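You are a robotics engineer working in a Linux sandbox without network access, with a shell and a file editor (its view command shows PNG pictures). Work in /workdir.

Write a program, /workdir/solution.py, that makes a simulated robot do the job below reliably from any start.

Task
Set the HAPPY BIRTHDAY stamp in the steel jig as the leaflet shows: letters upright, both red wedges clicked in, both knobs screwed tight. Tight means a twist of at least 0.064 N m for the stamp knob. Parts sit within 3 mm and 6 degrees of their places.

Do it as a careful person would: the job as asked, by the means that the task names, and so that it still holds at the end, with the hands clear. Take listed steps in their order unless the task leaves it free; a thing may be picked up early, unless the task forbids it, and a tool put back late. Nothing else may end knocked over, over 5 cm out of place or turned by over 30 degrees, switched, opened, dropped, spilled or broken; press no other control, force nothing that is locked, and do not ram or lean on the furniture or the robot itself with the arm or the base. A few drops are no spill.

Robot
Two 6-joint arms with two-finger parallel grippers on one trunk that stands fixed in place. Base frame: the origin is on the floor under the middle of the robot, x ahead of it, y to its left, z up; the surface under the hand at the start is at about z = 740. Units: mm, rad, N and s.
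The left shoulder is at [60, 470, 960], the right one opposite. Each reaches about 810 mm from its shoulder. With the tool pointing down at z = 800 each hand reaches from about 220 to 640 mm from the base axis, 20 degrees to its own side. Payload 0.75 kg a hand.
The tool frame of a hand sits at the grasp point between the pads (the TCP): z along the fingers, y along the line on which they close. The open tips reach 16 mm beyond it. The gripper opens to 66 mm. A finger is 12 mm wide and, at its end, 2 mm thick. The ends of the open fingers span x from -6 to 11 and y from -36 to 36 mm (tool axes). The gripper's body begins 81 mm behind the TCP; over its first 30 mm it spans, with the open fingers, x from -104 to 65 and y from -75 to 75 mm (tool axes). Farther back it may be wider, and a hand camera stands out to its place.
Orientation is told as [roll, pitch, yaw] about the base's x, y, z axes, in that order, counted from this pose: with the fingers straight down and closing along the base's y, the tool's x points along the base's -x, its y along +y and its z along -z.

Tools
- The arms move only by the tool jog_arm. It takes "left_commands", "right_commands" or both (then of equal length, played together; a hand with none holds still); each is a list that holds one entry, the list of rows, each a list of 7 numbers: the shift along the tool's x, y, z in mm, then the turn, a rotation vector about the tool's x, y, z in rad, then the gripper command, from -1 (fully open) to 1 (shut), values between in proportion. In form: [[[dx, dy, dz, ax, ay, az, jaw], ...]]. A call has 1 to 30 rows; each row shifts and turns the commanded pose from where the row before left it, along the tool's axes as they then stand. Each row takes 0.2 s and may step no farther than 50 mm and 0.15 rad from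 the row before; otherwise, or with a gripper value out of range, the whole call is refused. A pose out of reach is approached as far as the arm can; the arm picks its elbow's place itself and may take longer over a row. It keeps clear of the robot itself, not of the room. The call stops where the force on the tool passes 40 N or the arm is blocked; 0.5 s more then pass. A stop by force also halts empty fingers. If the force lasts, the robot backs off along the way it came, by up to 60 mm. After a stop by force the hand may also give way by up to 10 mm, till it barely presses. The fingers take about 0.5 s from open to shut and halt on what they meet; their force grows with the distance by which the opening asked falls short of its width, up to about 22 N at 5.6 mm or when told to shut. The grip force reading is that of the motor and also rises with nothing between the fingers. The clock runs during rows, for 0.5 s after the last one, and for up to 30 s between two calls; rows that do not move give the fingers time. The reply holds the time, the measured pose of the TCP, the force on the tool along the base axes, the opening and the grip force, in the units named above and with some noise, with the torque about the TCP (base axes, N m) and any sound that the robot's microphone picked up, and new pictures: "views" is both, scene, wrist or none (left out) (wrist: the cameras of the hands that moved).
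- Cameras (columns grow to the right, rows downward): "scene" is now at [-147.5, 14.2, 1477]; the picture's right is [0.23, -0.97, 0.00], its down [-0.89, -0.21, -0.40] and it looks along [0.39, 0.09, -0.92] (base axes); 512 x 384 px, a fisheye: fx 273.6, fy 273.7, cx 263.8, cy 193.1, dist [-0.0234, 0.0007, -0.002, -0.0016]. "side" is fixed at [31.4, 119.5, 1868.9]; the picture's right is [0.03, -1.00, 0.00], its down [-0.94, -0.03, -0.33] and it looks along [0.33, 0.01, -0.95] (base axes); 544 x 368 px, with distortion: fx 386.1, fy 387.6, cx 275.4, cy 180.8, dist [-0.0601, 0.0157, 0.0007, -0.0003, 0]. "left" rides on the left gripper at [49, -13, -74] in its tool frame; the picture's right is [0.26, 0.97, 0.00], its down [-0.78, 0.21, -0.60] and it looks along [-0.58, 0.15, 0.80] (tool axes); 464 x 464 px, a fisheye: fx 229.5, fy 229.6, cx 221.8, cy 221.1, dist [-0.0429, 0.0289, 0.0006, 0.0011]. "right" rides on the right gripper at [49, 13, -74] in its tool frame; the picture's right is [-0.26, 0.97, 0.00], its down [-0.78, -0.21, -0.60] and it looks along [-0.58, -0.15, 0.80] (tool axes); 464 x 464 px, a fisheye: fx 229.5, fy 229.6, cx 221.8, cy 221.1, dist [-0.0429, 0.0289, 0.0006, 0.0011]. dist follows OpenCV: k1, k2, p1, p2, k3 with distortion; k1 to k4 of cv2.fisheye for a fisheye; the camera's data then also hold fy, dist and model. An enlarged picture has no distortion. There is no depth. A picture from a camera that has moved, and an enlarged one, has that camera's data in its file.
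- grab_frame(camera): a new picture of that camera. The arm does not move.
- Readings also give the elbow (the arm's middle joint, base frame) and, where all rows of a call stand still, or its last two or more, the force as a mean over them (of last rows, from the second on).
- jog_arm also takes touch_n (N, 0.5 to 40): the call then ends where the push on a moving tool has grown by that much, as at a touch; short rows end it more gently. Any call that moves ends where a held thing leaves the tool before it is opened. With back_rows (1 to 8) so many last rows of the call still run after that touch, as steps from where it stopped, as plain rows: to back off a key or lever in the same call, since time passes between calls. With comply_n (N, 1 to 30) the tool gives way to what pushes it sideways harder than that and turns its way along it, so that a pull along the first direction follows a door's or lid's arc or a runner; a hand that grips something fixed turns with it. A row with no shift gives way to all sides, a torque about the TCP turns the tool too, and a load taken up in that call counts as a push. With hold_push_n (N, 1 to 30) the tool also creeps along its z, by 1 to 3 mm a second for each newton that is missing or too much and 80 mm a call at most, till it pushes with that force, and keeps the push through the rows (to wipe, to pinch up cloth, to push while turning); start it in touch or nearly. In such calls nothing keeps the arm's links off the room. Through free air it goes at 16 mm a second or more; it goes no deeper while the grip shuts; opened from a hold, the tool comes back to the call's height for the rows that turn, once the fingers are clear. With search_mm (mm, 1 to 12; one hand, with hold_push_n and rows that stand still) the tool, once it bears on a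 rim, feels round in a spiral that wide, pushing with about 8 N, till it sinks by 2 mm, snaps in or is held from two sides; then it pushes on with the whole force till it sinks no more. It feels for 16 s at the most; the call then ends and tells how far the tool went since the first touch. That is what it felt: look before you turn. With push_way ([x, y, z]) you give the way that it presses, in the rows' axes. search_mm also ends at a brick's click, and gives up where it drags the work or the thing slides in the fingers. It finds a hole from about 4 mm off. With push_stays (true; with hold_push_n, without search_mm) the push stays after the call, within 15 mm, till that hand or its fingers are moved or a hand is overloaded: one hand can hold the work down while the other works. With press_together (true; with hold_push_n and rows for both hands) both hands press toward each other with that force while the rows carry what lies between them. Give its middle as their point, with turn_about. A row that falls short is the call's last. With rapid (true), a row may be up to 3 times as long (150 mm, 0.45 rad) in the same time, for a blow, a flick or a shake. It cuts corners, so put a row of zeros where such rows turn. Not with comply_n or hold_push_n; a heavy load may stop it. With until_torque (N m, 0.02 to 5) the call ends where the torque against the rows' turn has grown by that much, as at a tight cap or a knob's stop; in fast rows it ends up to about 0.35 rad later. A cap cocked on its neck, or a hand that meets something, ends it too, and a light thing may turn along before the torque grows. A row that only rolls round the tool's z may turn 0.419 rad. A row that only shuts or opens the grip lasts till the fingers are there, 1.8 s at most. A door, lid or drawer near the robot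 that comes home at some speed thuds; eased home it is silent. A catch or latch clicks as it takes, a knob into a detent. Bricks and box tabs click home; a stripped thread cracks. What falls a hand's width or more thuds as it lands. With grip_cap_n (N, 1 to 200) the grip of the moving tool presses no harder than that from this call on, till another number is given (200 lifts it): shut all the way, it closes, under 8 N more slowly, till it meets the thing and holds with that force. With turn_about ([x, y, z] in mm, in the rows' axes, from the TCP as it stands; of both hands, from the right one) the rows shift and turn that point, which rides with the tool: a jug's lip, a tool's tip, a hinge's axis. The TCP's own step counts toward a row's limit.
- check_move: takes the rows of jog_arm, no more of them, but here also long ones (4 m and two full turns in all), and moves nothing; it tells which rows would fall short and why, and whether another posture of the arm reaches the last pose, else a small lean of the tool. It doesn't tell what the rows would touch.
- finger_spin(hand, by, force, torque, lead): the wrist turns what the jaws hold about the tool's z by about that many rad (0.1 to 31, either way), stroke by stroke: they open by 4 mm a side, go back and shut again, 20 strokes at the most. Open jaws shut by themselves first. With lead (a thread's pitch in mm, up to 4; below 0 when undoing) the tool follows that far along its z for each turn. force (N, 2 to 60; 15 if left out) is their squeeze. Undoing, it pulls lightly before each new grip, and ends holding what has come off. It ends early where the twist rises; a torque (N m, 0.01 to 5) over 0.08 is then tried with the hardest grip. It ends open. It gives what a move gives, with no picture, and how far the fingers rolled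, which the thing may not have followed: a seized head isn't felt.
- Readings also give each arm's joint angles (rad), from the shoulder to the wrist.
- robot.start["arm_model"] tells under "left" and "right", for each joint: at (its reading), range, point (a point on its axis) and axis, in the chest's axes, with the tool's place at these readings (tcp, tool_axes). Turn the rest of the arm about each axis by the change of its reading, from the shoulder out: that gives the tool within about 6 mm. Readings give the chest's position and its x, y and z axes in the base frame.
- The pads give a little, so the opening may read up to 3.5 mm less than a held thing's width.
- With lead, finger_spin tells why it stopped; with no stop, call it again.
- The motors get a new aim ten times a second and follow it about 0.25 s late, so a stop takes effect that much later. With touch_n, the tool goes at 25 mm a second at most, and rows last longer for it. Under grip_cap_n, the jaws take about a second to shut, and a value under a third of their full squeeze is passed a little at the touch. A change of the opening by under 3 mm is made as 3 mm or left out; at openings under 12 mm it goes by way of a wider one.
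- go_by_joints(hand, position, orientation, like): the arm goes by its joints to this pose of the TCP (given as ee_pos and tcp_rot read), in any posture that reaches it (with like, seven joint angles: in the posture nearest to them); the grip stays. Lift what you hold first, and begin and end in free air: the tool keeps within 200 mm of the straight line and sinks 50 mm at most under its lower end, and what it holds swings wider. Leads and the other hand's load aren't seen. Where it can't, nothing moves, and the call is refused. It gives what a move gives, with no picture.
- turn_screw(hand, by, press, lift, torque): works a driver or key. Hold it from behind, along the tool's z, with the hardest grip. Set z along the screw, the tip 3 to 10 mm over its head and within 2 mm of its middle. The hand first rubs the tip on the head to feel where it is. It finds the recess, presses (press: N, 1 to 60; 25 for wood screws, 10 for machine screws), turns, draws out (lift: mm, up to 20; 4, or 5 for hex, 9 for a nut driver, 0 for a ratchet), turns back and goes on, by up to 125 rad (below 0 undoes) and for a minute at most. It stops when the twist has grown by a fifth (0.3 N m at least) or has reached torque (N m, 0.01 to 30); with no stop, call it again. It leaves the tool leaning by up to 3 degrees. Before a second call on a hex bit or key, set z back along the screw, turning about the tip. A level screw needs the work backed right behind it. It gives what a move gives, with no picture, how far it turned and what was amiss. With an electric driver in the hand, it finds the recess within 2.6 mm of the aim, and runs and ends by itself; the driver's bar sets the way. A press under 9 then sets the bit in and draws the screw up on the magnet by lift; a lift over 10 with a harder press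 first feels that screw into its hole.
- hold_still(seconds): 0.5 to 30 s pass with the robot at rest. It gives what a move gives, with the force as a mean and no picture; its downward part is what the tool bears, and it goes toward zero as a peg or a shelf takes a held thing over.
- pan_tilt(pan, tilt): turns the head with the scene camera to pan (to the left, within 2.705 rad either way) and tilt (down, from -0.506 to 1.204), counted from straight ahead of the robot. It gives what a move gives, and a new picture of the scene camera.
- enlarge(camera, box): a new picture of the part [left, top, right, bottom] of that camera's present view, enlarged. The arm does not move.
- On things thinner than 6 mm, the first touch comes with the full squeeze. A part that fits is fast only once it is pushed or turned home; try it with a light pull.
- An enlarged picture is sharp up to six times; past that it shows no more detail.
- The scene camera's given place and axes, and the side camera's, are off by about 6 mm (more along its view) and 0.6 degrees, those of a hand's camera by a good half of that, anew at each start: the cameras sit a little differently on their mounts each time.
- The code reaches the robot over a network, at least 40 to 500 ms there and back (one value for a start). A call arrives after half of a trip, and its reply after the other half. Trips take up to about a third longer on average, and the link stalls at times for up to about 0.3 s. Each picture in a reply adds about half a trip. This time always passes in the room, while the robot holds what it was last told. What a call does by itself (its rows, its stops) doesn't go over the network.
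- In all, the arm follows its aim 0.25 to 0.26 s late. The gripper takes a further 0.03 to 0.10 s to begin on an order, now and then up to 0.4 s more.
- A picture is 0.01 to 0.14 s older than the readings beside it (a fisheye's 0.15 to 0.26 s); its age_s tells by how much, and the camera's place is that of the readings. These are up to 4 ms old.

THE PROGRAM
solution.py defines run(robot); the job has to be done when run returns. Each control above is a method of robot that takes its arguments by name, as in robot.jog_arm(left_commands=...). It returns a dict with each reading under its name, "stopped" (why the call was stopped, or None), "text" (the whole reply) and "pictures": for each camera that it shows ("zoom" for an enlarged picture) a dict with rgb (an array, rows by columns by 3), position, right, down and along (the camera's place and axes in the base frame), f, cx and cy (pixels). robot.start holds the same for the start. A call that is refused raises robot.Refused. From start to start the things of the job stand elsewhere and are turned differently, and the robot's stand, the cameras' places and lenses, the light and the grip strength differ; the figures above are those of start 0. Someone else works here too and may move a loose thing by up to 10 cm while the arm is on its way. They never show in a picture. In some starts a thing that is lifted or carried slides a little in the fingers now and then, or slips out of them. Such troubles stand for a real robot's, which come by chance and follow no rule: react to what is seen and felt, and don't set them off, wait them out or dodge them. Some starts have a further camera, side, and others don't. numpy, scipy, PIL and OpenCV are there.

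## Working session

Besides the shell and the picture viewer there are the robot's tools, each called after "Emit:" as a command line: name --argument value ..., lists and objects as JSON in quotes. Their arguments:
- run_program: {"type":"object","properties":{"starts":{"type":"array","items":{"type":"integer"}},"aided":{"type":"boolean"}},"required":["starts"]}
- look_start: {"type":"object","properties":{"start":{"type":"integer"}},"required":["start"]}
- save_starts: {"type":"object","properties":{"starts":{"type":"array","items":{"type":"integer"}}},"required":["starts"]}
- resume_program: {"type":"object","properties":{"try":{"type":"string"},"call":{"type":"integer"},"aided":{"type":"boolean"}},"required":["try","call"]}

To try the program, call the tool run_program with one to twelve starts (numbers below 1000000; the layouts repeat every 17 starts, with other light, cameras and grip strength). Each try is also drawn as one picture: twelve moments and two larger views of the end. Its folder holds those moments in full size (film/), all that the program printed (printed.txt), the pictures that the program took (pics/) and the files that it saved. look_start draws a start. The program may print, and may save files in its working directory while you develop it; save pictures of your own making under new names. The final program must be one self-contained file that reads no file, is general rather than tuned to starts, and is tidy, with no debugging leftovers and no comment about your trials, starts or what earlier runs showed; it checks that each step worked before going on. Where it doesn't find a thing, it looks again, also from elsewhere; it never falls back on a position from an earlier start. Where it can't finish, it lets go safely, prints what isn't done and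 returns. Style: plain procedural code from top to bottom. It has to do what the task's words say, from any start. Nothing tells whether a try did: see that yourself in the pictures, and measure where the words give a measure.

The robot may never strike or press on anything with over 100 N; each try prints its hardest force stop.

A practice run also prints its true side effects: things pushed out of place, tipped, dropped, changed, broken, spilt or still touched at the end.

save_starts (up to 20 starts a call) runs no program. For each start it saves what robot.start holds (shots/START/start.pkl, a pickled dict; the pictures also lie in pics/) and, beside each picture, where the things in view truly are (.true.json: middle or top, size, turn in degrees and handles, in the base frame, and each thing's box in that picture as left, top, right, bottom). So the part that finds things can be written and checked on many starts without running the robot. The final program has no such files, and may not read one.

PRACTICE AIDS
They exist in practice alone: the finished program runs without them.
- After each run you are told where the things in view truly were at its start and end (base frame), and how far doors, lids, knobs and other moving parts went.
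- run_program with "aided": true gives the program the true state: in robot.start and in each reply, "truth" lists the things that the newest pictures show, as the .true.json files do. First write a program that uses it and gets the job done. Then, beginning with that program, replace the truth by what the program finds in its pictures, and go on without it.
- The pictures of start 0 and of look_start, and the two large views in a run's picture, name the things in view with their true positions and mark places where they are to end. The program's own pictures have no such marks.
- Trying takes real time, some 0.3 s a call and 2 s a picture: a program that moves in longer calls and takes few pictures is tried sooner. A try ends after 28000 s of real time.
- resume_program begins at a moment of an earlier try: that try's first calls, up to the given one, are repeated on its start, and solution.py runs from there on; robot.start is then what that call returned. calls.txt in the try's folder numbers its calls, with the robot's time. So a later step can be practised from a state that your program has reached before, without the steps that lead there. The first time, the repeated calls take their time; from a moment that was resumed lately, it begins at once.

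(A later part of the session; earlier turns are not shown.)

```bash
cd /workdir; cat src/p3*.py src/p5*.py
```

```text
# ---------------------------------------------------------------- fitting a shape to a picture's edges

def hidden_by(faces, eye, points, margin):
    """Which points lie behind a convex solid, grown by a margin, as seen from the eye."""
    near = faces[:, :3] @ eye + faces[:, 3] - margin
    far = points @ faces[:, :3].T + faces[:, 3] - margin
    crossing = near / (near - far + 1e-12)
    enter = np.where((near > 0) & (far <= 0), crossing, 0).max(1)
    leave = np.where((near <= 0) & (far > 0), crossing, 1).min(1)
    return (enter < leave) & ~((near > 0) & (far > 0)).any(1)


def edges_in_view(view, shape, pose, screens):
    """Which of a shape's edge points a view shows. Screens are the (faces, pose, margin) of other solids."""
    eye = carry(inv(pose), origin(view.pose))
    first, second = (((eye - shape.points) * normal).sum(1) > 0 for normal in (shape.first, shape.second))
    shown = (first != second) | (first & second & shape.sharp)
    shown = np.flatnonzero(shown & in_picture(view, project(view, carry(pose, shape.points)), 5))
    for faces, place, margin in [(faces, pose, -0.15) for faces in shape.faces] + screens:
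        back = inv(place)
        shown = shown[~hidden_by(faces, carry(back, origin(view.pose)), carry(back @ pose, shape.points[shown]), margin)]
    return shown


def edges_across(view, pixels, normals, reach):
    """The picture's edges along each normal: their offsets in pixels, and how clear each is, from 0 to 1."""
    steps = np.arange(-reach - 4, reach + 5)
    along = normals[:, ::-1] * (1, -1)
    grid = (pixels[:, None, None] + steps[:, None, None] * normals[:, None, None]
            + np.arange(-3, 4)[:, None] * along[:, None, None])
    strip = sample(view.rgb, grid.reshape(len(pixels), -1, 2)).reshape(len(pixels), len(steps), -1, 3)
    strip = strip.mean(2, dtype=np.float32)
    level = ndimage.uniform_filter1d(strip, 7, axis=1) + 10
    slope = ndimage.gaussian_filter1d(strip, 1.0, axis=1, order=1)
    grey = level / level.sum(2, keepdims=True) * slope.sum(2, keepdims=True)
    size = norm(grey, axis=2) + 2.5 * norm(slope - grey, axis=2)
    before, after = np.roll(size, 1, 1), np.roll(size, -1, 1)
    crisp = size - (np.roll(size, 3, 1) + np.roll(size, -3, 1)) / 2
    contrast = np.maximum(crisp - 1.5 * np.median(size), 0) / level.mean(2)
    clear = np.where((size > before) & (size >= after), contrast / (contrast + 0.04), 0)
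    offsets = steps + np.clip(0.5 * (before - after) / (before - 2 * size + after - 1e-9), -0.5, 0.5)
    return offsets[:, 4:-4], clear[:, 4:-4]


GUESSES = np.vstack([np.zeros(6), np.random.default_rng(0).normal(size=(2500, 6))])


def fit(views, shape, pose, spread, axes=None, screens=()):
    """Fit a shape's pose to the edges in some views.

    Spread is how far the given pose may be off: three shifts and three turns in degrees, in the base's axes or in
    those of the pose `axes`. Returns the pose and the share of its edges that were found.
    """
    pivot = rigid(carry(pose, shape.middle))
    if axes is not None:
        pivot[:3, :3] = axes[:3, :3]
    local = inv(pivot) @ pose
    spread = np.asarray(spread, float) * np.repeat([1, DEG], 3)

    def posed(x):
        return pivot @ rigid((x * spread)[..., :3], (x * spread)[..., 3:]) @ local

    def measure(x, reach):
        """The edges near the outline at x, and how far each unit of x moves the outline across them."""
        poses, lines = posed(x + np.vstack([np.zeros(6), 0.01 * np.eye(6)])), []
        for view in views:
            shown = edges_in_view(view, shape, poses[0], list(screens))
            shown = shown[::1 + len(shown) // 500]
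            if len(shown):
                pixels = project(view, carry(poses, shape.points[shown]))
                ahead = project(view, carry(poses[0], shape.points[shown] + 0.01 * shape.ways[shown]))
                normals = unit(ahead - pixels[0])[:, ::-1] * (1, -1)
                lines.append((view, pixels[0], normals, 100 * ((pixels[1:] - pixels[0]) * normals).sum(2).T))
        if sum(len(line[1]) for line in lines) < 12:
            return None
        slopes = np.vstack([line[3] for line in lines])
        scale = np.sqrt((slopes ** 2).sum(1).mean())
        reach = int(np.clip(reach * scale, 5, 90))
        offsets, clear = (np.vstack(part) for part in zip(*(edges_across(*line[:3], reach) for line in lines)))
        return slopes, scale, reach, offsets, clear

    x = np.zeros(6)
    for width in (1.0, 0.35, 0.12):
        found = measure(x, 3 * width)
        if found is None:
            return pose, 0.0
        slopes, scale, reach, offsets, clear = found
        if width * scale < 1:
            break
        blur = max(0.8, 0.2 * width * scale)
        score = np.minimum(ndimage.gaussian_filter1d(clear, blur, axis=1, mode='constant') * blur * 2.5, 1)
        columns = np.clip(np.rint(width * GUESSES @ slopes.T).astype(int) + reach, 0, 2 * reach)
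        total = score[np.arange(len(score)), columns].mean(1) - 0.004 * ((x + width * GUESSES) ** 2).sum(1)
        x = x + width * GUESSES[total.argmax()]
    for blurs in ((3, 2, 2, 1.5), (1.5, 1, 1, 1)):
        slopes, _, _, offsets, clear = measure(x, 0) or found
        step, rows = np.zeros(6), np.arange(len(slopes))
        for blur in blurs:
            weights = clear * np.exp(-0.5 * ((offsets - (slopes @ step)[:, None]) / blur) ** 2)
            best = weights.argmax(1)
            weighted = slopes.T * weights[rows, best]
            step = np.linalg.solve(weighted @ slopes + np.eye(6), weighted @ offsets[rows, best] - x)
        x = x + step
    return posed(x), (weights[rows, best] > 0.15).mean()


# ---------------------------------------------------------------- the survey by the head camera

RESTING = (2, 2, 0.3, 0.1, 0.1, 5)


def thing_of(kind, pose):
    return Record(kind=kind, pose=pose, sign=None, lead=0.0, set=False, doubtful=False, examined=False)


def middle_of(thing):
    return carry(thing.pose, thing.kind.shape.middle)


def upright(thing):
    return thing.pose[2, 2] > 0.95


def stitch(whole, tiles):
    """One view without distortion from pictures that one camera took from one place."""
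    view = Record(pose=whole.pose, focal=np.array([1000.0, 1000.0]), centre=np.array([900.0, 520.0]), fisheye=None)
    points = origin(view.pose) + 1000 * rays(view, np.stack(np.meshgrid(np.arange(1800), np.arange(900)), -1))
    view.rgb = sample(whole.rgb, project(whole, points))
    depth = np.zeros(points.shape[:2])
    for tile in tiles:
        pixels = project(tile, points)
        inside = np.minimum(pixels, np.array(tile.rgb.shape[1::-1]) - 1 - pixels).min(-1)
        view.rgb[inside > depth] = sample(tile.rgb, pixels)[inside > depth]
        depth = np.maximum(depth, inside)
    return view


def level_grid(xs, ys, height):
    x, y = np.meshgrid(xs, ys, indexing='ij')
    return np.stack([x, y, np.full(x.shape, height)], -1)


def tints_of(rgb):
    """Red and blue against green, whatever the brightness."""
    level = np.log(rgb + 8.0)
    return level[..., ::2] - level[..., 1:2]


def table_tint(views):
    tints = []
    for view in views:
        pixels = project(view, level_grid(range(300, 640, 10), range(-400, 400, 10), TABLE))
        tints.append(tints_of(sample(view.rgb, pixels))[in_picture(view, pixels, 60)])
    return np.median(np.vstack(tints), 0)


def colours_in(view):
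    """Masks of the parts' colours, judged against the table's so that the cast of light and camera drops out."""
    smooth = cv2.GaussianBlur(view.rgb.astype(np.float32), (0, 0), 1)
    red, blue = np.moveaxis(tints_of(smooth) - view.tint, -1, 0)
    hue = np.arctan2(blue - 0.15, red - 0.11) / DEG
    warm = (red > 0.13) & (np.hypot(blue - 0.15, red - 0.11) > 0.15)
    bare, glare = np.hypot(red, blue) < 0.09, smooth[..., 1] > 245
    return {'table': bare, 'teal': red < -0.13, 'red': warm & (hue > -18), 'wood': warm & (hue < -18),
            'brown': warm & (hue < -18) & (hue > -53), 'tan': warm & (hue < -53),
            'grey': ~bare & ~warm & ~glare & (red > 0), 'glare': glare}


def blobs_in(mask, least):
    """The boxes (left, top, width, height) round a mask's larger blobs, the largest first."""
    mask = cv2.morphologyEx(mask.astype(np.uint8), cv2.MORPH_OPEN, np.ones((3, 3), np.uint8))
    stats = cv2.connectedComponentsWithStats(mask)[2][1:]
    return [row[:4] for row in stats[np.argsort(-stats[:, 4])] if row[4] >= least]


def table_bounds(view):
    """The near right and the far left corner of the table top that the view shows."""
    grid = level_grid(np.arange(150, 1100, 4.0), np.arange(-850, 750, 4.0), TABLE)
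    bare = sample(colours_in(view)['table'].astype(np.uint8), project(view, grid))
    rows, columns = (np.flatnonzero(bare.mean(axis) > 0.2) for axis in (1, 0))
    return grid[rows[0], columns[0], :2], grid[rows[-1], columns[-1], :2]


def silhouette(view, solids, pose, corner=(0, 0), size=None):
    mask = np.zeros(size or view.rgb.shape[:2], np.uint8)
    for solid in solids:
        pixels = np.rint(16 * (project(view, carry(pose, solid)) - corner)).astype(np.int32)
        cv2.fillConvexPoly(mask, cv2.convexHull(pixels), 1, shift=4)
    return mask


def best_match(view, evidence, blob, kinds, yaws, rests=None):
    """The kind and resting pose that explain most of the picture at a blob, and how well they agree with it.

    Evidence has one layer for the part's colour and one for a stamp's top: 1 for, -1 against, 0 where unknown.
    """
    centre = blob[:2] + blob[2:] / 2
    best, most = (None, None, 0.0), 0.0
    for kind in kinds:
        for rest in kind.rests[:rests]:
            height = TABLE + carry(rest, kind.shape.middle)[2]
            spot = on_level(view, centre, height)
            half = int(kind.radius * view.focal[0] / ((spot - origin(view.pose)) @ view.pose[:3, 2])) + 8
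            span = np.maximum(blob[2:] // 2, 10)
            areas = [cv2.getRectSubPix(layer, tuple(2 * (span + half) + 1), tuple(centre)) for layer in evidence]
            for pose in rigid(spot - (height - TABLE) * Z, np.multiply.outer(yaws, Z)) @ rest:
                window = centre - half, (2 * half + 1, 2 * half + 1)
                body = silhouette(view, kind.shape.solids, pose, *window).astype(np.float32)
                shows_top = kind.name == 'stamp' and carry(inv(pose), origin(view.pose))[2] > STAMP_HEIGHT
                top = silhouette(view, [kind.shape.corners[1::2]] * int(shows_top), pose, *window).astype(np.float32)
                scores = sum(cv2.matchTemplate(area, pattern, cv2.TM_CCORR)
                             for area, pattern in zip(areas, (body - top, top)) if pattern.any())
                _, score, _, at = cv2.minMaxLoc(scores)
                if score > most:
                    shift = on_level(view, centre + at - span, height) - spot
                    best, most = (kind, rigid(shift) @ pose, score / body.sum()), score
    return best


def find_all(view, colours, free, kinds, least, step, most=99, legible=False):
    """The things of these kinds in the free part of a view, which is left smaller by them.

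    With legible, only stamps that stand and can be read are taken.
    """
    found, tried = [], set()
    seeds = colours[kinds[0].colour]
    own = colours['wood'] if kinds[0].colour in ('tan', 'brown') else seeds
    votes = [np.where(own, 1, np.where(colours['glare'], 0, -1)), np.where(own | colours['table'], -1, 1)]
    while len(found) < most:
        blobs = [blob for blob in blobs_in(seeds & free, least) if tuple(blob) not in tried]
        if not blobs:
            break
        tried.add(tuple(blobs[0]))
        evidence = [np.where(free, layer, -0.2).astype(np.float32) for layer in votes]
        kind, pose, score = best_match(view, evidence, blobs[0], kinds, np.arange(0, 360, step) * DEG, legible or None)
        thing = thing_of(kind, pose)
        if score > 0.35 and (kind.name == 'stamp' and identify(view, thing, 5, 10) or not legible):
            turns = range(0, 180, 30) if thing.sign == FLOWER else (0,)
            fits = [fit([view], thing.kind.shape, thing.pose @ about(Z, turn * DEG), RESTING) for turn in turns]
            thing.pose = max(fits, key=lambda result: result[1])[0]
            claim(view, free, thing)
            found.append(thing)
    return found


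def claim(view, free, thing):
    free &= cv2.dilate(silhouette(view, thing.kind.shape.solids, thing.pose), np.ones((3, 3), np.uint8)) == 0


def identify(view, stamp, reach, step):
    """Read a stamp's top if the view shows it, and keep the reading if it is the clearest so far."""
    if unit(carry(inv(stamp.pose), origin(view.pose)) - STAMP_HEIGHT * Z)[2] < 0.25:
        return False
    sign, pose, match, lead = read_top(view, stamp.pose, reach, step)
    if match > 0.72 and lead * match > stamp.lead:
        stamp.sign, stamp.lead, stamp.pose = sign, lead * match, pose
        stamp.kind = FLOWER_STAMP if sign == FLOWER else LETTER_STAMP
    return match > 0.72


def find_leaflet(view, colours):
    """The leaflet, by the teal drawing on it."""
    teal = ndimage.minimum_filter(ndimage.binary_fill_holes(ndimage.maximum_filter(colours['teal'], 15)), 15)
    evidence = [np.where(teal, 1, -1).astype(np.float32)]
    for blob in blobs_in(teal, 20000):
        _, pose, score = best_match(view, evidence, blob, [DRAWING], np.arange(-120, -59, 3) * DEG)
        if score > 0.7:
            return thing_of(LEAFLET, fit([view], DRAWING.shape, pose, (6, 6, 1, 0.2, 0.2, 2))[0])
    return None


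def survey(view, bounds, known):
    """All things that a view shows on the table, apart from those that are known."""
    colours, (low, high) = colours_in(view), bounds
    free = silhouette(view, [block(*zip(low + 3, high - 3), (TABLE,))], np.eye(4)) > 0
    kinds = [thing.kind for thing in known]
    things = [] if LEAFLET in kinds else list(filter(None, [find_leaflet(view, colours)]))
    for thing in known + things:
        if thing.kind not in (JIG, FRAME):
            claim(view, free, thing)
    if FRAME not in kinds:
        for frame in find_all(view, colours, free, [FRAME], 2000, 6, 1):
            arrows = carry(frame.pose, level_grid((-81, -80, -79, 79, 80, 81), (-22, -20, 20, 22), FRAME_HEIGHT))
            shine = sample(view.rgb, project(view, arrows))[..., 0]
            if shine[:3].mean() > shine[3:].mean():
                frame.pose = frame.pose @ about(Z, np.pi)
            things.append(frame)
    things += find_all(view, colours, free, [WEDGE], 150, 12)
    things += find_all(view, colours, free, [KNOB], 150, 12)
    for legible in (True, False):
        things += find_all(view, colours, free, STAMPS, 80, 20, legible=legible)
    if JIG not in kinds:
        for jig in find_all(view, colours, free, [JIG], 8000, 6, 1):
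            jig.pose = jig.pose @ JIG.twins[int(jig.pose[1, 0] > 0)]
            things.append(jig)
    return things
```

```bash
cd /workdir; cat src/p6*.py src/p7*.py src/p8*.py
```

```text
# ---------------------------------------------------------------- moving an arm

JOINT_LOW = np.array([-2.0, -1.5, 0.47, -2.9, 0.2, -2.9])
JOINT_HIGH = np.array([2.0, 1.2, 2.9, 2.9, 2.05, 2.9])
SAG = np.array([0, -8, 0, 2, -2, 0]) * 1e-3
LEAST_STEP = np.array([1, 1, 1.5, 3, 3, 3]) * 1e-3
STIFFNESS = np.array([43, 265, 227, 10, 37, 10]) * 1e3
WIDE_OPEN = 66.0


def read_tool(reply, name):
    return rigid(reply[name + '_ee_pos'], Rotation.from_euler('xyz', reply[name + '_tcp_rot']).as_rotvec()) @ DOWN


def arm_of(start, name):
    """An arm's state. Joints and tool are the true ones, as far as offsets and mount are calibrated."""
    lens = view_of(start['pictures'][name])
    mount = inv(read_tool(start, name)) @ lens.pose
    arm = Record(name=name, side=SIDES[name], shoulder=np.array([60.0, 470 * SIDES[name], 960]), lens=lens,
                 nominal_mount=mount, mount=mount, offsets=np.zeros(6), lean=np.zeros(6), push=0.0,
                 opening=WIDE_OPEN, width=WIDE_OPEN, load=None, hold=None, parked=False, tint=None)
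    locate(arm, read_tool(start, name))
    arm.goal = arm.tool
    return arm


def locate(arm, read):
    arm.read = read
    arm.joints = joints_for(arm, read) + arm.offsets
    arm.tool = tool_at(arm, arm.joints)
    if arm.load:
        arm.load.pose = arm.tool @ arm.hold


def note(cell, reply):
    cell.clicks += any(sound in str(reply.get('heard')) for sound in ('snap', 'click'))
    for arm in cell.arms:
        arm.width = reply[arm.name + '_width']
        locate(arm, read_tool(reply, arm.name))
    return reply


def jog(cell, arm, steps, **options):
    """Play rows of six numbers with the arm's present opening."""
    rows = [[*map(float, step), 1 - 2 * float(arm.opening) / WIDE_OPEN] for step in steps]
    arm.parked = False
    for first in range(0, len(rows), 30):
        reply = note(cell, cell.robot.jog_arm(**{arm.name + '_commands': [rows[first:first + 30]]}, **options))
        if reply['stopped']:
            arm.lean, arm.push, arm.goal = -SAG / play_at(arm.joints), 0.0, arm.tool
            if not options:
                raise Trouble(f"the {arm.name} arm was stopped: {reply['stopped']}")
            break
    return reply


def play_at(joints):
    """How far each joint's aim has to go back before friction lets the joint follow."""
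    return (np.array([3.5, 30, 10, 5, 7, 5]) + np.multiply.outer(joints[..., 1], [0, 13, 0, 0, 0, 0])) * 1e-3


def give_at(arm, joints):
    """How far each joint's aim has to go on for the fingertips to push down with one newton."""
    nudged = carry(tool_at(arm, joints[:, None] + 1e-4 * np.eye(6)), FINGERTIP)
    return (carry(tool_at(arm, joints), FINGERTIP)[:, 2:] - nudged[..., 2]) / 1e-4 / STIFFNESS


def follow(cell, arm, path, lead=0.5, push=0.0, **options):
    """Move along a path of joint angles from its first on, and come to push down by so many newtons on the way.

    Each aim leads its joint by a share of the play, in the direction in which the joint goes.
    """
    if not np.isfinite(path).all() or (np.abs(np.diff(path, axis=0)) > 1).any():
        raise Trouble(f'a move is out of the {arm.name} arm\'s reach')
    leans = [arm.lean]
    for step in np.diff(path, axis=0):
        leans.append(np.clip(leans[-1] + step / LEAST_STEP, -lead, lead))
    pushes = arm.push + np.clip(push - arm.push, *np.outer((-3, 3), np.arange(len(path))))[:, None]
    aims = tool_at(arm, path - arm.offsets + SAG + leans * play_at(path) + pushes * give_at(arm, path))
    steps = []
    for change in inv(aims[:-1]) @ aims[1:]:
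        count = int(max(norm(origin(change)) / 49, norm(turn_of(change)) / 0.149)) + 1
        turn = turn_of(change) / count
        steps += [[*carry(rigid(turn=-k * turn), origin(change) / count), *turn] for k in range(count)]
    arm.lean, arm.push, arm.goal = leans[-1], pushes[-1, 0], tool_at(arm, path[-1])
    return jog(cell, arm, steps + [np.zeros(6)] * 2, **options)


def line(start, end, stride):
    """Poses along a straight way, at most a stride apart; a degree of turn counts as three mm."""
    shift, turn = origin(end) - origin(start), turn_of(end @ inv(start))
    shares = np.linspace(0, 1, 2 + int(max(norm(shift), 3 * norm(turn) / DEG) / stride))[1:, None]
    return rigid(origin(start) + shares * shift, shares * turn) @ rigid(-origin(start)) @ start


def glide(cell, arm, *tools, stride=8.0, touching=False, **options):
    """Move in straight lines: from where the tool is or, while it is touching something, from its last goal."""
    start = arm.goal if touching else arm.tool
    ways = [line(*ends, stride) for ends in zip((start, *tools), tools)]
    return follow(cell, arm, joints_for(arm, np.vstack([start[None], *ways])), **options)


def ease(cell, arm):
    """Take the push off a hand that bears on something."""
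    follow(cell, arm, np.linspace(joints_for(arm, arm.goal), arm.joints, 2 + int(arm.push / 3)), lead=0)


def miss(arm, tool, point=FINGERTIP):
    return carry(tool, point) - carry(arm.tool, point)


def settle(cell, arm, tool, tolerance, point=FINGERTIP):
    """Glide to a pose and correct until a point of the tool is within the tolerance of its place."""
    for _ in range(5):
        reply = glide(cell, arm, tool)
        if norm(miss(arm, tool, point)) < tolerance or reply[arm.name + '_ft_force'][2] > 14:
            break
    if norm(miss(arm, tool, point)) > tolerance + 1.5:
        raise Trouble(f'the {arm.name} hand does not get where it is sent')


def set_jaws(cell, arm, opening):
    arm.opening = opening
    jog(cell, arm, np.zeros((4, 6)))


def raised(pose, height):
    return rigid(np.multiply.outer(height, Z)) @ pose


# ---------------------------------------------------------------- keeping clear of things

def hand_balls(arm, opening):
    """Balls (x, y, z, radius) that cover a hand, in the tool's axes."""
    balls = [(55, -14 * arm.side, -83, 16), (35, 0, -102, 19), (-82, 0, -122, 31), (-45, 0, -112, 25),
             (0, 0, -135, 48), (0, 0, -175, 42), (0, 0, -205, 48)] + [(0, y, -97, 24) for y in range(-60, 61, 20)]
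    for s in (-1, 1):
        for share in (0.02, 0.1, 0.2, 0.32, 0.46, 0.62, 0.8, 1):
            (left, right), (inner, outer), z = (tip + share * np.subtract(root, tip) for tip, root in FINGER)
            radius, y = (outer - inner) / 2, s * (opening + inner + outer) / 2
            balls += [(x, y, z, radius) for x in np.linspace(left + 0.6 * radius, right - 0.6 * radius, 4)]
        balls += [(x, s * (opening / 2 + 12), z, 13) for x in (-9, 16) for z in (-34, -50, -66)]
    return np.array(balls)


def load_balls(kind, hold):
    points = kind.shape.points[::len(kind.shape.points) // 80]
    return np.c_[carry(hold, points), np.zeros(len(points))]


def boxes_of(things):
    return [(thing.pose @ place, half, rounding) for thing in things for place, half, rounding in thing.kind.boxes]


def obstacles(cell, *but):
    """Boxes (pose, half sizes, rounding) for table, walls, the robot's deck, the next table and the things."""
    (_, right), (back, left) = cell.bounds
    room = [((0, -2000, 0), (2000, 2000, TABLE)), ((0, -2000, 0), (2000, right, 2000)),
            ((back, -2000, 0), (2000, 2000, 2000)), ((-500, -700, 0), (182, 700, 835)), ((0, left, 0), (2000, 2000, 860))]
    return ([(rigid(np.add(low, high) / 2), np.subtract(high, low) / 2, 0.0) for low, high in room]
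            + boxes_of([thing for thing in cell.things if thing not in but]))


def clearance(poses, balls, boxes, enough):
    """For each pose, the gap between balls that ride on it and the nearest box, up to what is enough."""
    gaps = np.full(len(poses), float(enough))
    centres = carry(poses, balls[:, :3]).reshape(-1, 3)
    radii, owners = np.tile(balls[:, 3], len(poses)), np.repeat(np.arange(len(poses)), len(balls))
    low, high = (np.ascontiguousarray(centres.T + s * (radii + enough)) for s in (-1, 1))
    for pose, half, rounding in boxes if len(poses) else ():
        middle, extent = origin(pose)[:, None], np.abs(pose[:3, :3]) @ half[:, None]
        near = np.flatnonzero(((low < middle + extent) & (high > middle - extent)).all(0))
        beyond = np.abs((centres[near] - origin(pose)) @ pose[:3, :3]) - half + rounding
        distance = norm(np.maximum(beyond, 0), axis=1) + np.minimum(beyond.max(1), 0) - rounding
        np.minimum.at(gaps, owners[near], distance - radii[near])
    return gaps


FOREARM_BALLS = np.array([(0, 0, z, 45) for z in range(0, 300, 50)], float)


def arm_clearance(arm, joints, opening, boxes, enough, load=np.zeros((0, 4))):
    _, forearm, tool = links(arm, joints)
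    return np.minimum(clearance(tool, np.vstack([hand_balls(arm, opening), load]), boxes, enough),
                      clearance(forearm, FOREARM_BALLS, boxes, enough))


def strain(joints):
    """A cost that grows as a joint nears the end of its range, and is infinite beyond it."""
    slack = np.nan_to_num(np.minimum(joints - JOINT_LOW, JOINT_HIGH - joints), nan=-1).min(-1)
    return np.where(slack > 0, np.exp(-slack / 0.12), np.inf)


def sweep(arm, start, end):
    """Joint angles evenly on the way from one set to another, a row apart."""
    tools = tool_at(arm, np.linspace(start, end, 11))
    changes = inv(tools[:-1]) @ tools[1:]
    rows = 10 * max(norm(origin(changes), axis=1).max() / 36, norm(turn_of(changes), axis=1).max() / 0.135)
    return np.linspace(start, end, 2 + int(max(rows, np.abs(end - start).max() / 0.25)))[1:]


def parking(arm):
    return joints_for(arm, rigid((250, 480 * arm.side, 1000)) @ DOWN)


def travel(cell, arm, tool):
    """Go to a pose through free air, in an arc as high as it takes. The other arm is parked first."""
    goal, start = joints_for(arm, tool), arm.joints
    if not np.isfinite(goal).all():
        raise Trouble(f'a place is out of the {arm.name} arm\'s reach')
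    if np.abs(goal - parking(arm)).max() > 0.01:
        park(cell, *[other for other in cell.arms if other is not arm])
    boxes = obstacles(cell, arm.load)
    load = load_balls(arm.load.kind, arm.hold) if arm.load else np.zeros((0, 4))
    opening = max(arm.opening, arm.width)
    ends = arm_clearance(arm, np.array([start, goal]), opening, boxes, 25, load)
    best = (-np.inf, None)
    for middle, lift in itertools.product(([], [parking(arm)]), (0.05, 0.12, 0.22, 0.35)):
        up = np.array([0, -lift, 0, 0, 0, 0])
        stops = [start, start + up, *middle, goal + up, goal]
        legs = [sweep(arm, *leg) for leg in zip(stops, stops[1:])]
        gaps = [arm_clearance(arm, leg, opening, boxes, 25, load).min() for leg in legs]
        room = min(gaps[0] - (ends[0] - 25), *gaps[1:-1], gaps[-1] - (ends[1] - 25))
        best = max(best, (room, legs), key=lambda route: route[0])
        if room > 22:
            break
    if best[0] < 8:
        raise Trouble(f'the {arm.name} arm has no free way')
    follow(cell, arm, np.vstack([start, *best[1]]))


def park(cell, *arms):
    for arm in arms:
        if not arm.parked:
            travel(cell, arm, tool_at(arm, parking(arm)))
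            arm.parked = True


# ---------------------------------------------------------------- taking pictures

def enlarged(cell, camera, view, points):
    """An enlarged picture of the part of a camera's whole view that holds these points."""
    pixels, size = project(view, points), np.array(view.rgb.shape[1::-1])
    low, high = np.clip(pixels.min(0), 0, size - 40), np.clip(pixels.max(0), 40, size)
    box = [int(value) for value in (*low, *np.maximum(high, low + 40))]
    return view_of(cell.robot.enlarge(camera=camera, box=box)['pictures']['zoom'])


def head_view(cell):
    """A sharp view of the whole table, with the arms out of the way."""
    park(cell, *cell.arms)
    whole = view_of(cell.robot.grab_frame(camera='scene')['pictures']['scene'])
    tiles = [enlarged(cell, 'scene', whole, block((x - 155, x + 155), (y - 180, y + 180), (TABLE,)))
             for x in (350, 640) for y in (300, -40, -380)]
    view = stitch(whole, tiles)
    view.pose = cell.head_error @ view.pose
    view.tint = table_tint([view])
    return view


def hand_view(cell, arm, points):
    """An enlarged view of these points by a hand's camera, with the camera's true pose."""
    arm.lens.pose = arm.tool @ arm.mount
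    nominal = arm.read @ arm.nominal_mount
    view = enlarged(cell, arm.name, arm.lens, points)
    locate(arm, rigid(origin(view.pose) - origin(nominal)) @ arm.read)
    view.pose, view.tint = arm.lens.pose @ inv(nominal) @ view.pose, arm.tint
    return view


def around(centre, reach):
    return centre + reach * np.vstack([np.eye(3), -np.eye(3)])


# ---------------------------------------------------------------- calibration

def finger_outline(opening):
    """A model of the open fingers' outline as the hand's camera sees it."""
    (tip_xs, root_xs), (tip_ys, root_ys), (tip_z, root_z) = FINGER
    points, ways = [], []
    for s in (-1, 1):
        inner, outer, inner_root, outer_root = s * (opening / 2 + np.array([*tip_ys, *root_ys]))
        back = np.array([tip_xs[0], inner, tip_z])
        for a, b, count in ((back, (tip_xs[1], inner, tip_z), 12), (back, (root_xs[0], inner_root, root_z), 20),
                            (np.array([tip_xs[1], outer, tip_z]), (17.1, outer_root, root_z), 20)):
            points += list(np.linspace(a, b, count + 2)[1:-1])
            ways += [unit(b - a)] * count
    facing = np.tile(unit(X - Z), (len(points), 1))
    return Record(faces=[], points=np.array(points), ways=np.array(ways), first=facing, second=facing,
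                  sharp=np.ones(len(points), bool), middle=np.array([48.0, 0, -74]))


def see_fingers(cell, arm):
    """Points of the open fingers in the tool's axes, and the directions in which the hand's camera sees them."""
    outline = finger_outline(arm.width)
    view = hand_view(cell, arm, carry(arm.tool, block((-22, 24), (-58, 58), (-15, 25))))
    tool, share = fit([view], outline, arm.tool, (2.5, 1.5, 4, 0.5, 0.5, 0.5), arm.tool)
    points = outline.points[::8] if share > 0.5 else outline.points[:0]
    return points, unit(carry(inv(arm.tool @ arm.mount) @ tool, points))


def calibration_tour(cell, arm, marks, count):
    """Joint angles as unlike as can be, well clear of everything, from which the hand sees several marks."""
    random = np.random.default_rng(1).uniform
    places = random((260, -40, 845), (620, 520, 930), (3000, 3)) * (1, arm.side, 1)
    spin, lean, roll = random((0, 0, 0), (360, 50, 360), (3000, 3)).T * DEG
    joints = joints_for(arm, rigid(places) @ about(Z, spin) @ about(Y, lean) @ about(Z, roll) @ DOWN)
    joints = joints[strain(joints) < 0.5]
    cameras = tool_at(arm, joints) @ arm.mount
    sights = marks - origin(cameras)[:, None]
    ahead = (unit(sights) * cameras[:, None, :3, 2]).sum(2)
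    shown = ((norm(sights, axis=2) < 330) & (ahead > 0.68) & (unit(sights)[..., 2] < -0.5)).sum(1)
    free = arm_clearance(arm, joints, WIDE_OPEN, obstacles(cell), 60) > 55
    joints = joints[free & (shown >= min(4, np.sort(shown * free)[-8 * count]))]
    scaled, chosen = joints / joints.std(0), [0]
    while len(chosen) < count:
        chosen.append(norm(scaled[:, None] - scaled[chosen], axis=2).min(1).argmax())
    tour = [arm.joints]
    while chosen:
        tour.append(joints[chosen.pop(np.abs(joints[chosen] - tour[-1]).max(1).argmin())])
    return tour[1:]


def sightings(view, stamps, reach):
    """Which of the stamps' tops a view shows, and in which directions of the camera's own axes."""
    numbers, ways = [], []
    for number, stamp in enumerate(stamps):
        top = carry(stamp.pose, STAMP_HEIGHT * Z)
        sight = top - origin(view.pose)
        if in_picture(view, project(view, top), 15) and norm(sight) < 1.6 * view.focal[0] and unit(sight)[2] < -0.4:
            scores = likeness(view, stamp.pose, [stamp.sign], reach)[0]
            if scores[1:-1, 1:-1].max() > 0.72:
                numbers.append(number)
                ways.append(unit(carry(inv(view.pose) @ stamp.pose, peak_of(scores) + STAMP_HEIGHT * Z)))
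    return np.array(numbers, int), np.reshape(ways, (-1, 3))


def adjust(cell, head, shots, fingers, stamps, reach):
    """Find the head camera's pose, the joint offsets, the cameras' mounts and the stamps' places that best agree.

    Returns the smaller of the two arms' counts of sightings that agree with the result.
    """
    nominal = inv(cell.head_error) @ head.pose
    tops = np.array([carry(stamp.pose, STAMP_HEIGHT * Z) for stamp in stamps])
    from_head, from_hands = sightings(head, stamps, 4), []
    for arm, taken in zip(cell.arms, shots):
        rows = []
        for shot, (view, joints) in enumerate(taken):
            view.pose = tool_at(arm, joints + arm.offsets) @ arm.mount
            rows += [(shot, number, *way) for number, way in zip(*sightings(view, stamps, reach))]
        rows = np.reshape(rows, (-1, 5))
        from_hands.append((np.array([joints for _, joints in taken]), *rows[:, :2].T.astype(int), rows[:, 2:]))
    spreads = np.array([[7, 7, 7, 0.012, 0.012, 0.012]] + [[0.015] * 3 + [0.05] * 3, [2, 2, 4, 0.008, 0.008, 0.008]] * 2)

    def unpack(x):
        values = x[:30].reshape(5, 6) * spreads
        mounts = [arm.nominal_mount @ rigid(*values[2 + 2 * k].reshape(2, 3)) for k, arm in enumerate(cell.arms)]
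        shifts = np.c_[x[30:].reshape(-1, 2), np.zeros(len(stamps))]
        return nominal @ rigid(*values[0].reshape(2, 3)), values[1::2], mounts, shifts

    def errors(x):
        camera, offsets, mounts, shifts = unpack(x)
        parts = [(unit(carry(inv(camera), (tops + shifts)[from_head[0]])) - from_head[1]) / 0.0005]
        for arm, offset, mount, (joints, shot, number, ways) in zip(cell.arms, offsets, mounts, from_hands):
            back = inv(tool_at(arm, joints + offset) @ mount)[shot]
            parts.append((unit(carry(back, (tops + shifts)[number, None])[:, 0]) - ways) / 0.002)
        return parts + [(unit(carry(inv(mount), points)) - ways) / 0.001 for mount, (points, ways) in zip(mounts, fingers)]

    x = np.zeros(30 + 2 * len(stamps))
    for scale in (30, 8, 3, 1.5):
        for _ in range(2):
            weights = [1 / np.hypot(1, norm(part, axis=1, keepdims=True) / scale) for part in errors(x)]
            x = least_squares(lambda y: np.r_[np.vstack([w * e for w, e in zip(weights, errors(y))]).ravel(),
                                              y[:30], y[30:] / 30], x, max_nfev=3).x
    head.pose, offsets, mounts, shifts = unpack(x)
    cell.head_error = head.pose @ inv(nominal)
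    for arm, arm.offsets, arm.mount in zip(cell.arms, offsets, mounts):
        locate(arm, arm.read)
    for stamp, shift in zip(stamps, shifts):
        stamp.pose = rigid(shift) @ stamp.pose
    return min((norm(part, axis=1) < 3).sum() for part in errors(x)[1:3])


def calibrate(cell):
    """Let both hands look at the stamps from many sides, and work out where cameras and tools truly are."""
    note(cell, cell.robot.pan_tilt(pan=0.0, tilt=0.87))
    head = head_view(cell)
    cell.bounds = table_bounds(head)
    cell.things = survey(head, cell.bounds, [])
    stamps = [thing for thing in cell.things if thing.sign and upright(thing)]
    if len(stamps) < 8:
        raise Trouble('too few stamps can be read to calibrate by')
    marks = np.array([carry(stamp.pose, STAMP_HEIGHT * Z) for stamp in stamps])
    shots, fingers = [], []
    for arm in cell.arms:
        fingers.append(see_fingers(cell, arm))
        shots.append([])
        for joints in calibration_tour(cell, arm, marks, 12):
            travel(cell, arm, tool_at(arm, joints))
            view = view_of(cell.robot.grab_frame(camera=arm.name)['pictures'][arm.name])
            shots[-1].append((view, joints_for(arm, view.pose @ inv(arm.nominal_mount))))
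        arm.tint = table_tint([view for view, _ in shots[-1]])
    for reach in (50, 12, 4):
        agreeing = adjust(cell, head, shots, fingers, stamps, reach)
    if agreeing < 25:
        raise Trouble('the calibration does not agree with the pictures')
    cell.bounds, cell.things = table_bounds(head), []
```

```bash
cd /workdir; cat src/p9*.py src/pa*.py
```

```text
# ---------------------------------------------------------------- planning how to get a part to its place

JAW_GAP = 4.5
MOVE_COST = 2.0


def hover(tool):
    """The pose above a grasp at which the fingertips clear everything on the table."""
    return raised(tool, np.maximum(TABLE + 60 - carry(tool, FINGERTIP)[..., 2], 25))


def grasp_costs(arm, kind, poses, boxes, gap):
    """The cost of each grasp of a part at each of these poses: by reach alone, or with boxes by room as well."""
    slopes = np.einsum('...i,gij->...gj', poses[..., 2, :3], kind.grasps[:, :3, :3])
    usable = np.nonzero((slopes[..., 2] < -np.cos(58 * DEG)) & (np.abs(slopes[..., 1]) < 0.52))
    tools, widths = poses[usable[:-1]] @ kind.grasps[usable[-1]], kind.widths[usable[-1]]
    joints = joints_for(arm, tools)
    cost = 2 * strain(joints) + 1.5 * (1 + tools[:, 2, 2]) + 4 * np.abs(tools[:, 2, 1])
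    for width in np.unique(widths[np.isfinite(cost)]) if boxes else ():
        chosen = np.flatnonzero(np.isfinite(cost) & (widths == width))
        above = joints_for(arm, hover(tools[chosen]))
        fine = np.isfinite(strain(above)) & (np.abs(above - joints[chosen]).max(1) < 0.6)
        gaps = np.zeros(len(chosen))
        gaps[fine] = np.minimum(arm_clearance(arm, joints[chosen[fine]], width + 2 * gap, boxes, 15),
                                arm_clearance(arm, above[fine], WIDE_OPEN, boxes, 20) - 5)
        cost[chosen] += np.where(gaps > 1, 4 * np.exp(-gaps / 2.5), np.inf)
    costs = np.full(slopes.shape[:-1], np.inf, np.float32)
    costs[usable] = cost
    return costs


def hold_costs(cell, kind, poses, boxes=None, gap=JAW_GAP):
    """Costs by pose, twin and hold. A hold is an arm with a grasp in which the fingers touch with their tips alone."""
    snug = np.zeros(len(kind.grasps))
    for width in np.unique(kind.widths):
        room = clearance(kind.grasps[kind.widths == width], hand_balls(cell.arms[1], width + 4), kind.boxes, 5)
        snug[kind.widths == width] = np.where(room > 1, 0, np.inf)
    return np.concatenate([grasp_costs(arm, kind, poses[:, None] @ kind.twins, boxes, gap) + snug.astype(np.float32)
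                           for arm in cell.arms], 2)


def pick_costs(cell, thing, boxes):
    """The ways to take a part up: costs by skew, twin and hold, and for each skew the part's pose and the jaws' gap.

    The jaws may close somewhat askew on a part that is hard to reach, which turns it square to them.
    """
    ways = []
    for skew in np.array([0] if thing.kind is FRAME else [0, -10, 10, -20, 20, -28, 28]) * DEG:
        if not ways or ways[0][0].min() > 2:
            pose, gap = rigid(middle_of(thing), skew * Z) @ rigid(-middle_of(thing)) @ thing.pose, JAW_GAP + 12 * abs(skew)
            ways.append((hold_costs(cell, thing.kind, pose[None], boxes, gap)[0] + 9 * abs(skew), pose, gap))
    return [np.array(column) for column in zip(*ways)]


def stages_for(cell, thing, rests=None):
    """Some free places on the table where a part can be put down to be gripped anew, and a cost for each."""
    (_, right), (back, left) = cell.bounds
    taken = np.ones((500, 800), np.uint8)
    taken[110:int(back / 2), int(right / 2) + 400:int(left / 2) + 400] = 0
    for pose, half, _ in boxes_of([other for other in cell.things if other is not thing]):
        corners = carry(pose, block(*zip(-half, half)))[:, 1::-1] / 2 + (400, 0)
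        cv2.fillConvexPoly(taken, cv2.convexHull(np.rint(corners).astype(np.int32)), 1)
    room = 2 * ndimage.distance_transform_edt(1 - taken).astype(np.float32)
    random, count = cell.random, 12000
    places = rigid(random.uniform((240, -560, TABLE), (600, 420, TABLE), (count, 3)),
                   np.multiply.outer(random.uniform(0, 2 * np.pi, count), Z))
    rests = np.array(rests or thing.kind.rests[:-1] or thing.kind.rests)
    chosen = random.integers(0, len(rests), count)
    poses = places @ rests[chosen]
    gaps = sample(room, carry(poses, load_balls(thing.kind, np.eye(4))[:, :3])[..., 1::-1] / 2 + (400, 0)).min(1)
    costs = (np.where(gaps > 8, 2 * np.exp(-gaps / 20), np.inf) + 0.5 * (chosen > 0)
             + norm(origin(places)[:, :2] - (320, -60), axis=1) / 500)
    order = np.argsort(costs + random.uniform(0, 6, count))[:2400 // max(len(thing.kind.twins), 8)]
    order = order[np.isfinite(costs[order])]
    return poses[order], costs[order]


def cheapest_chain(costs, tolls, ends):
    """The cost of the cheapest way from the first state to one of the last few, and its (hold, next state) moves.

    Costs are by state and by hold; a move needs one hold at both of its ends.
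    """
    reached = np.where(np.arange(len(costs)) == 0, 0, np.inf)
    layers, best = [], (np.inf, [])
    while len(layers) < 4 and reached.min() + MOVE_COST < best[0]:
        picks = reached[:, None] + costs
        places = picks.min(0) + costs
        layers.append((picks.argmin(0), places.argmin(1)))
        reached = places.min(1) + tolls + MOVE_COST
        state = len(costs) - ends + reached[-ends:].argmin()
        if reached[state] < best[0]:
            best = (reached[state], [])
            for sources, holds in layers[::-1]:
                best[1].insert(0, (holds[state], state))
                state = sources[holds[state]]
        reached[0] = reached[-ends:] = np.inf
    return best


def plan_move(cell, thing, goal=None, extra=0.0):
    """The first move of the best way to get a part to its goal, or else to any free place; None if there is none.

    Extra is a further cost at the goal for each arm and grasp. In the move, `approach` is the tool's pose in the
    part's axes before the jaws close, `grasp` the same after, and `target` the pose to put the part in.
    """
    kind, others = thing.kind, obstacles(cell, thing)
    picks, sources, gaps = pick_costs(cell, thing, others)
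    picks += cell.random.uniform(0, max(cell.failures - 1, 0), picks.shape[-1] // 6).repeat(6)
    poses, tolls, total, chain = np.zeros((0, 4, 4)), np.zeros(1), np.inf, []
    costs = np.zeros((0, *picks.shape[1:]), np.float32)
    if goal is not None:
        poses, tolls = goal[None], np.zeros(2)
        costs = hold_costs(cell, kind, poses, others) + np.float32(np.ravel(extra))
        total, chain = cheapest_chain(np.vstack([picks.min((0, 1)), costs.min(1)]), tolls, 1)
    if total > 2 * MOVE_COST + 2.5 and np.isfinite(picks).any():
        stages, fees = stages_for(cell, thing)
        ends, checked = len(poses) or len(stages), {len(stages)}
        poses, tolls = np.vstack([stages, poses]), np.insert(tolls, 1, fees)
        costs = np.vstack([hold_costs(cell, kind, stages), costs])
        least = np.vstack([picks.min((0, 1)), costs.min(1)])
        while ends:
            total, chain = cheapest_chain(least, tolls, ends)
            doubtful = [state - 1 for _, state in chain if state - 1 not in checked]
            if not doubtful:
                break
            costs[doubtful] = hold_costs(cell, kind, poses[doubtful], others)
            least[1:][doubtful] = costs[doubtful].min(1)
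            least[1:][np.setdiff1d(range(len(poses)), [*checked, *doubtful])] += 0.1
            checked.update(doubtful)
    if not chain:
        return None
    hold, state = chain[0]
    side, number = divmod(hold, len(kind.grasps))
    skew, twin = divmod(picks[..., hold].argmin(), len(kind.twins))
    return Record(thing=thing, arm=cell.arms[side], grasp=kind.grasps[number], width=kind.widths[number],
                  gap=gaps[skew], last=len(chain) == 1, cost=total,
                  approach=inv(thing.pose) @ sources[skew] @ kind.twins[twin] @ kind.grasps[number],
                  target=poses[state - 1] @ kind.twins[costs[state - 1, :, hold].argmin()])


# ---------------------------------------------------------------- measuring with a hand's camera

def finger_faces(side):
    (tip_xs, root_xs), (tip_ys, root_ys), (tip_z, root_z) = FINGER
    root = block(root_xs, side * np.array(root_ys), (root_z,))
    return [faces_of(np.vstack([root, end])) for end in (block(tip_xs, side * np.array(tip_ys), (tip_z,)),
                                                         block((-22, 33), (2 * side, 26 * side), (-62,)))]


FINGER_FACES = {side: finger_faces(side) for side in (-1, 1)}
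ON_TABLE = (3, 3, 1, 0.4, 0.4, 5)
IN_HAND = (2, 0.4, 2, 0.7, 5, 0.7)


def apart(thing, other):
    return norm(middle_of(thing) - middle_of(other))


def end_for_end(thing):
    middle = thing.kind.shape.middle
    return thing.pose @ rigid(middle, np.pi * X) @ rigid(-middle)


def screens_near(cell, thing):
    return [(faces, other.pose, 0.3) for other in cell.things for faces in other.kind.shape.faces
            if other is not thing and not other.doubtful
            and apart(thing, other) < thing.kind.radius + other.kind.radius + 40]


def measure(cell, arm, view, thing, spread, axes=None):
    """Fit a thing's pose in a hand's view. Keeps it and returns the share of edges found if that is enough, else 0."""
    screens = [(faces, arm.tool @ rigid(side * arm.width / 2 * Y), 0.7)
               for side, solids in FINGER_FACES.items() for faces in solids]
    pose, share = fit([view], thing.kind.shape, thing.pose, spread, axes, screens + screens_near(cell, thing))
    if share < 0.4:
        return 0.0
    thing.pose = pose
    if thing is arm.load:
        arm.hold = inv(arm.tool) @ pose
    return share


def view_on(cell, arm, thing):
    return hand_view(cell, arm, around(middle_of(thing), min(thing.kind.radius + 18, 90)))


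def misread(view, thing):
    """Whether a view shows a stamp to have another sign, or to be turned another way, than it was taken to."""
    seen = thing_of(thing.kind, thing.pose)
    if thing.sign is None or not identify(view, seen, 2, 90) or seen.lead < 0.03:
        return False
    return seen.sign != thing.sign or (seen.sign != FLOWER and seen.pose[:3, 0] @ thing.pose[:3, 0] < 0.5)


def doubt(thing, reason):
    """Mark a part as one to be looked for anew, and give the trouble that this is."""
    thing.set, thing.doubtful, thing.examined = False, True, False
    return Trouble(f'the {thing.kind.name} {reason}')


def confirm(cell, arm, thing):
    """Measure a part before it is gripped, and make sure that it lies as the plan took it to."""
    view = view_on(cell, arm, thing)
    spread = np.multiply(ON_TABLE, (1, 1, 1, 1, 1, 0.3) if thing.kind is FRAME else 1)
    share = measure(cell, arm, view, thing, spread)
    if thing.kind is WEDGE and not thing.examined:
        pose, thing.pose = thing.pose, end_for_end(thing)
        if measure(cell, arm, view, thing, spread) > max(share, 0.6):
            thing.examined = True
            raise Trouble('the wedge lies the other way round')
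        thing.pose = pose
    if share < (0.4 if thing.examined else 0.55) or misread(view, thing):
        raise doubt(thing, 'is not as it was seen')


def see_load(cell, arm, view):
    """Measure how the hand holds its load."""
    spread = np.multiply(IN_HAND, (1, 1, 1, 1, 0.4, 1) if arm.load.kind is FRAME else 1)
    share = 0.0
    for width in (1, 3):
        before = arm.hold
        found = measure(cell, arm, view, arm.load, width * spread, arm.tool)
        arm.hold, share = (arm.hold, found) if found > share else (before, share)
        arm.load.pose = arm.tool @ arm.hold
        if share > 0.8:
            break
    return share


def check_load(cell, arm, view=None):
    if arm.width < 8:
        raise Trouble(f'the {arm.load.kind.name} has slipped out of the fingers')
    if not see_load(cell, arm, view or view_on(cell, arm, arm.load)):
        raise Trouble(f'the {arm.load.kind.name} is not seen between the fingers')


def slants():
    """Many turns of a hand that points more or less down."""
    spin, lean, roll = np.random.default_rng(2).uniform(0, (360, 60, 360), (2500, 3)).T * DEG
    return about(Z, spin) @ about(Y, lean) @ about(Z, roll) @ DOWN


def go_to_best(cell, tools, costs):
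    """Take an open hand to the cheapest of these poses that has room to spare. Returns its arm and the pose."""
    choices = []
    for arm in cell.arms:
        joints = joints_for(arm, tools)
        totals = costs + strain(joints) + 0.3 * arm.parked
        best = [k for k in np.argsort(totals)[:300] if np.isfinite(totals[k])]
        gaps = arm_clearance(arm, joints[best], WIDE_OPEN, obstacles(cell), 13)
        choices += [(totals[k], arm, tools[k]) for k, gap in zip(best, gaps) if gap > 12]
    if not choices:
        raise Trouble('no hand can get to a place')
    _, arm, tool = min(choices, key=lambda choice: choice[0])
    arm.opening = WIDE_OPEN
    travel(cell, arm, tool)
    return arm, tool


def look_at(cell, point, way, distance, reach):
    """A view of what is within reach of a point, by a hand that is a distance off and sees it from about this way."""
    tools = rigid(point) @ slants() @ rigid(-distance * Z)
    sights = unit(carry(tools, (49, 0, -74)) - point)
    arm, _ = go_to_best(cell, tools, 4 * norm(sights - unit(way), axis=1))
    return hand_view(cell, arm, around(point, reach))


# ---------------------------------------------------------------- picking up and putting down

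def take(cell, move):
    """Look at a part from above it, grip it and lift it."""
    arm, thing = move.arm, move.thing
    arm.opening = WIDE_OPEN
    travel(cell, arm, hover(thing.pose @ move.approach))
    confirm(cell, arm, thing)
    tool = thing.pose @ move.approach
    lift = max(TABLE + 3 - carry(tool, block(FINGER[0][0], (-15, 15), FINGER[2][:1]))[:, 2].min(), 0)
    tool = raised(tool, lift)
    thing.examined = False
    set_jaws(cell, arm, min(move.width + 2 * move.gap, WIDE_OPEN))
    glide(cell, arm, hover(tool), raised(tool, 18))
    settle(cell, arm, raised(tool, 9), 2.0)
    settle(cell, arm, tool, 1.3)
    set_jaws(cell, arm, 0.0)
    if not -4.5 < arm.width - move.width < move.gap:
        raise doubt(thing, 'is not between the fingers')
    arm.load, arm.hold = thing, rigid(-lift * tool[2, :3]) @ inv(move.grasp)
    glide(cell, arm, hover(tool))
    check_load(cell, arm)


def rise(cell, arm):
    """Lift a hand that is low down straight up, as far as the arm can."""
    if carry(arm.goal, FINGERTIP)[2] < TABLE + 70:
        way = line(arm.goal, hover(arm.goal), 8)
        glide(cell, arm, *way[np.isfinite(joints_for(arm, way)).all(1)][-1:], touching=True)


def let_go(cell, arm, gap=JAW_GAP):
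    """Open the jaws and lift the hand clear."""
    ease(cell, arm)
    arm.load = None
    set_jaws(cell, arm, min(arm.width + 2 + 2 * gap, WIDE_OPEN) if arm.opening == 0 else arm.opening)
    rise(cell, arm)
    set_jaws(cell, arm, WIDE_OPEN)


def check_room(cell, arm, pose):
    """Make sure that the hand, as it now holds its load, can put it in a pose."""
    joints = joints_for(arm, (pose @ inv(arm.hold))[None])
    if not np.isfinite(joints).all() or arm_clearance(arm, joints, arm.width + 6, obstacles(cell, arm.load), 1) < -1.5:
        raise Trouble(f'the {arm.load.kind.name} has shifted too far in the fingers')


def set_down(cell, arm, target):
    thing, tool = arm.load, target @ inv(arm.hold)
    glide(cell, arm, hover(tool), raised(tool, 8))
    settle(cell, arm, raised(tool, 3), 2.0)
    glide(cell, arm, raised(tool, -2))
    let_go(cell, arm)
    thing.pose = target


def put_down(cell, arm, target):
    travel(cell, arm, hover(target @ inv(arm.hold)))
    check_load(cell, arm)
    check_room(cell, arm, target)
    set_down(cell, arm, target)


def put_aside(cell, arm):
    """Put the load down at any free place, however it is held."""
    thing = arm.load
    see_load(cell, arm, view_on(cell, arm, thing))
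    as_held = Record(grasps=inv(arm.hold)[None], widths=np.array([arm.width + 1]))
    for rests in (None, [resting(thing.kind.shape, thing.pose)]):
        stages, fees = stages_for(cell, thing, rests)
        poses = stages[:, None] @ thing.kind.twins
        costs = grasp_costs(arm, as_held, poses, obstacles(cell, thing), JAW_GAP)[..., 0] + fees[:, None]
        if np.isfinite(costs).any():
            target = poses.reshape(-1, 4, 4)[costs.argmin()]
            travel(cell, arm, hover(target @ inv(arm.hold)))
            return set_down(cell, arm, target)
    raise Trouble(f'there is no place to put the {thing.kind.name} down')


def free_hands(cell):
    """After a trouble, leave both hands empty, open and clear of things."""
    for arm in cell.arms:
        if arm.load:
            ease(cell, arm)
            rise(cell, arm)
            if arm.width > 8:
                put_aside(cell, arm)
            else:
                cell.things.remove(arm.load)
        if arm.opening < WIDE_OPEN:
            let_go(cell, arm)


def make_room(cell, thing):
    """Move the loose neighbour away that most hinders the gripping of a part."""
    def hindrance(other):
        freed = np.isfinite(pick_costs(cell, thing, obstacles(cell, thing, other))[0]).any()
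        return apart(thing, other) + 150 * (other.sign in cell.homes) + 200 * (not freed)

    near = [other for other in loose(cell) if other is not thing and not other.doubtful and apart(thing, other) < 150]
    if np.isfinite(pick_costs(cell, thing, obstacles(cell, thing, *near))[0]).any():
        for other in sorted(near, key=hindrance):
            move = plan_move(cell, other)
            if move:
                cell.shifted.add(other.sign)
                take(cell, move)
                return put_down(cell, move.arm, move.target)
    raise doubt(thing, 'cannot be reached')


def bring(cell, parts, goal=None, extra=0.0):
    """Get the handiest of some parts into the hand that can put it in a goal, or else in any free place.

    It goes by way of the table if need be. Returns that arm and the pose to put the part in.
    """
    for _ in range(7):
        moves = [move for move in (plan_move(cell, thing, goal, extra) for thing in parts) if move]
        if not moves:
            make_room(cell, parts[0])
            continue
        move = min(moves, key=lambda move: move.cost)
        take(cell, move)
        if move.last:
            return move.arm, move.target
        put_down(cell, move.arm, move.target)
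        parts = [move.thing]
    raise Trouble(f'there is no way to bring the {parts[0].kind.name}')
```

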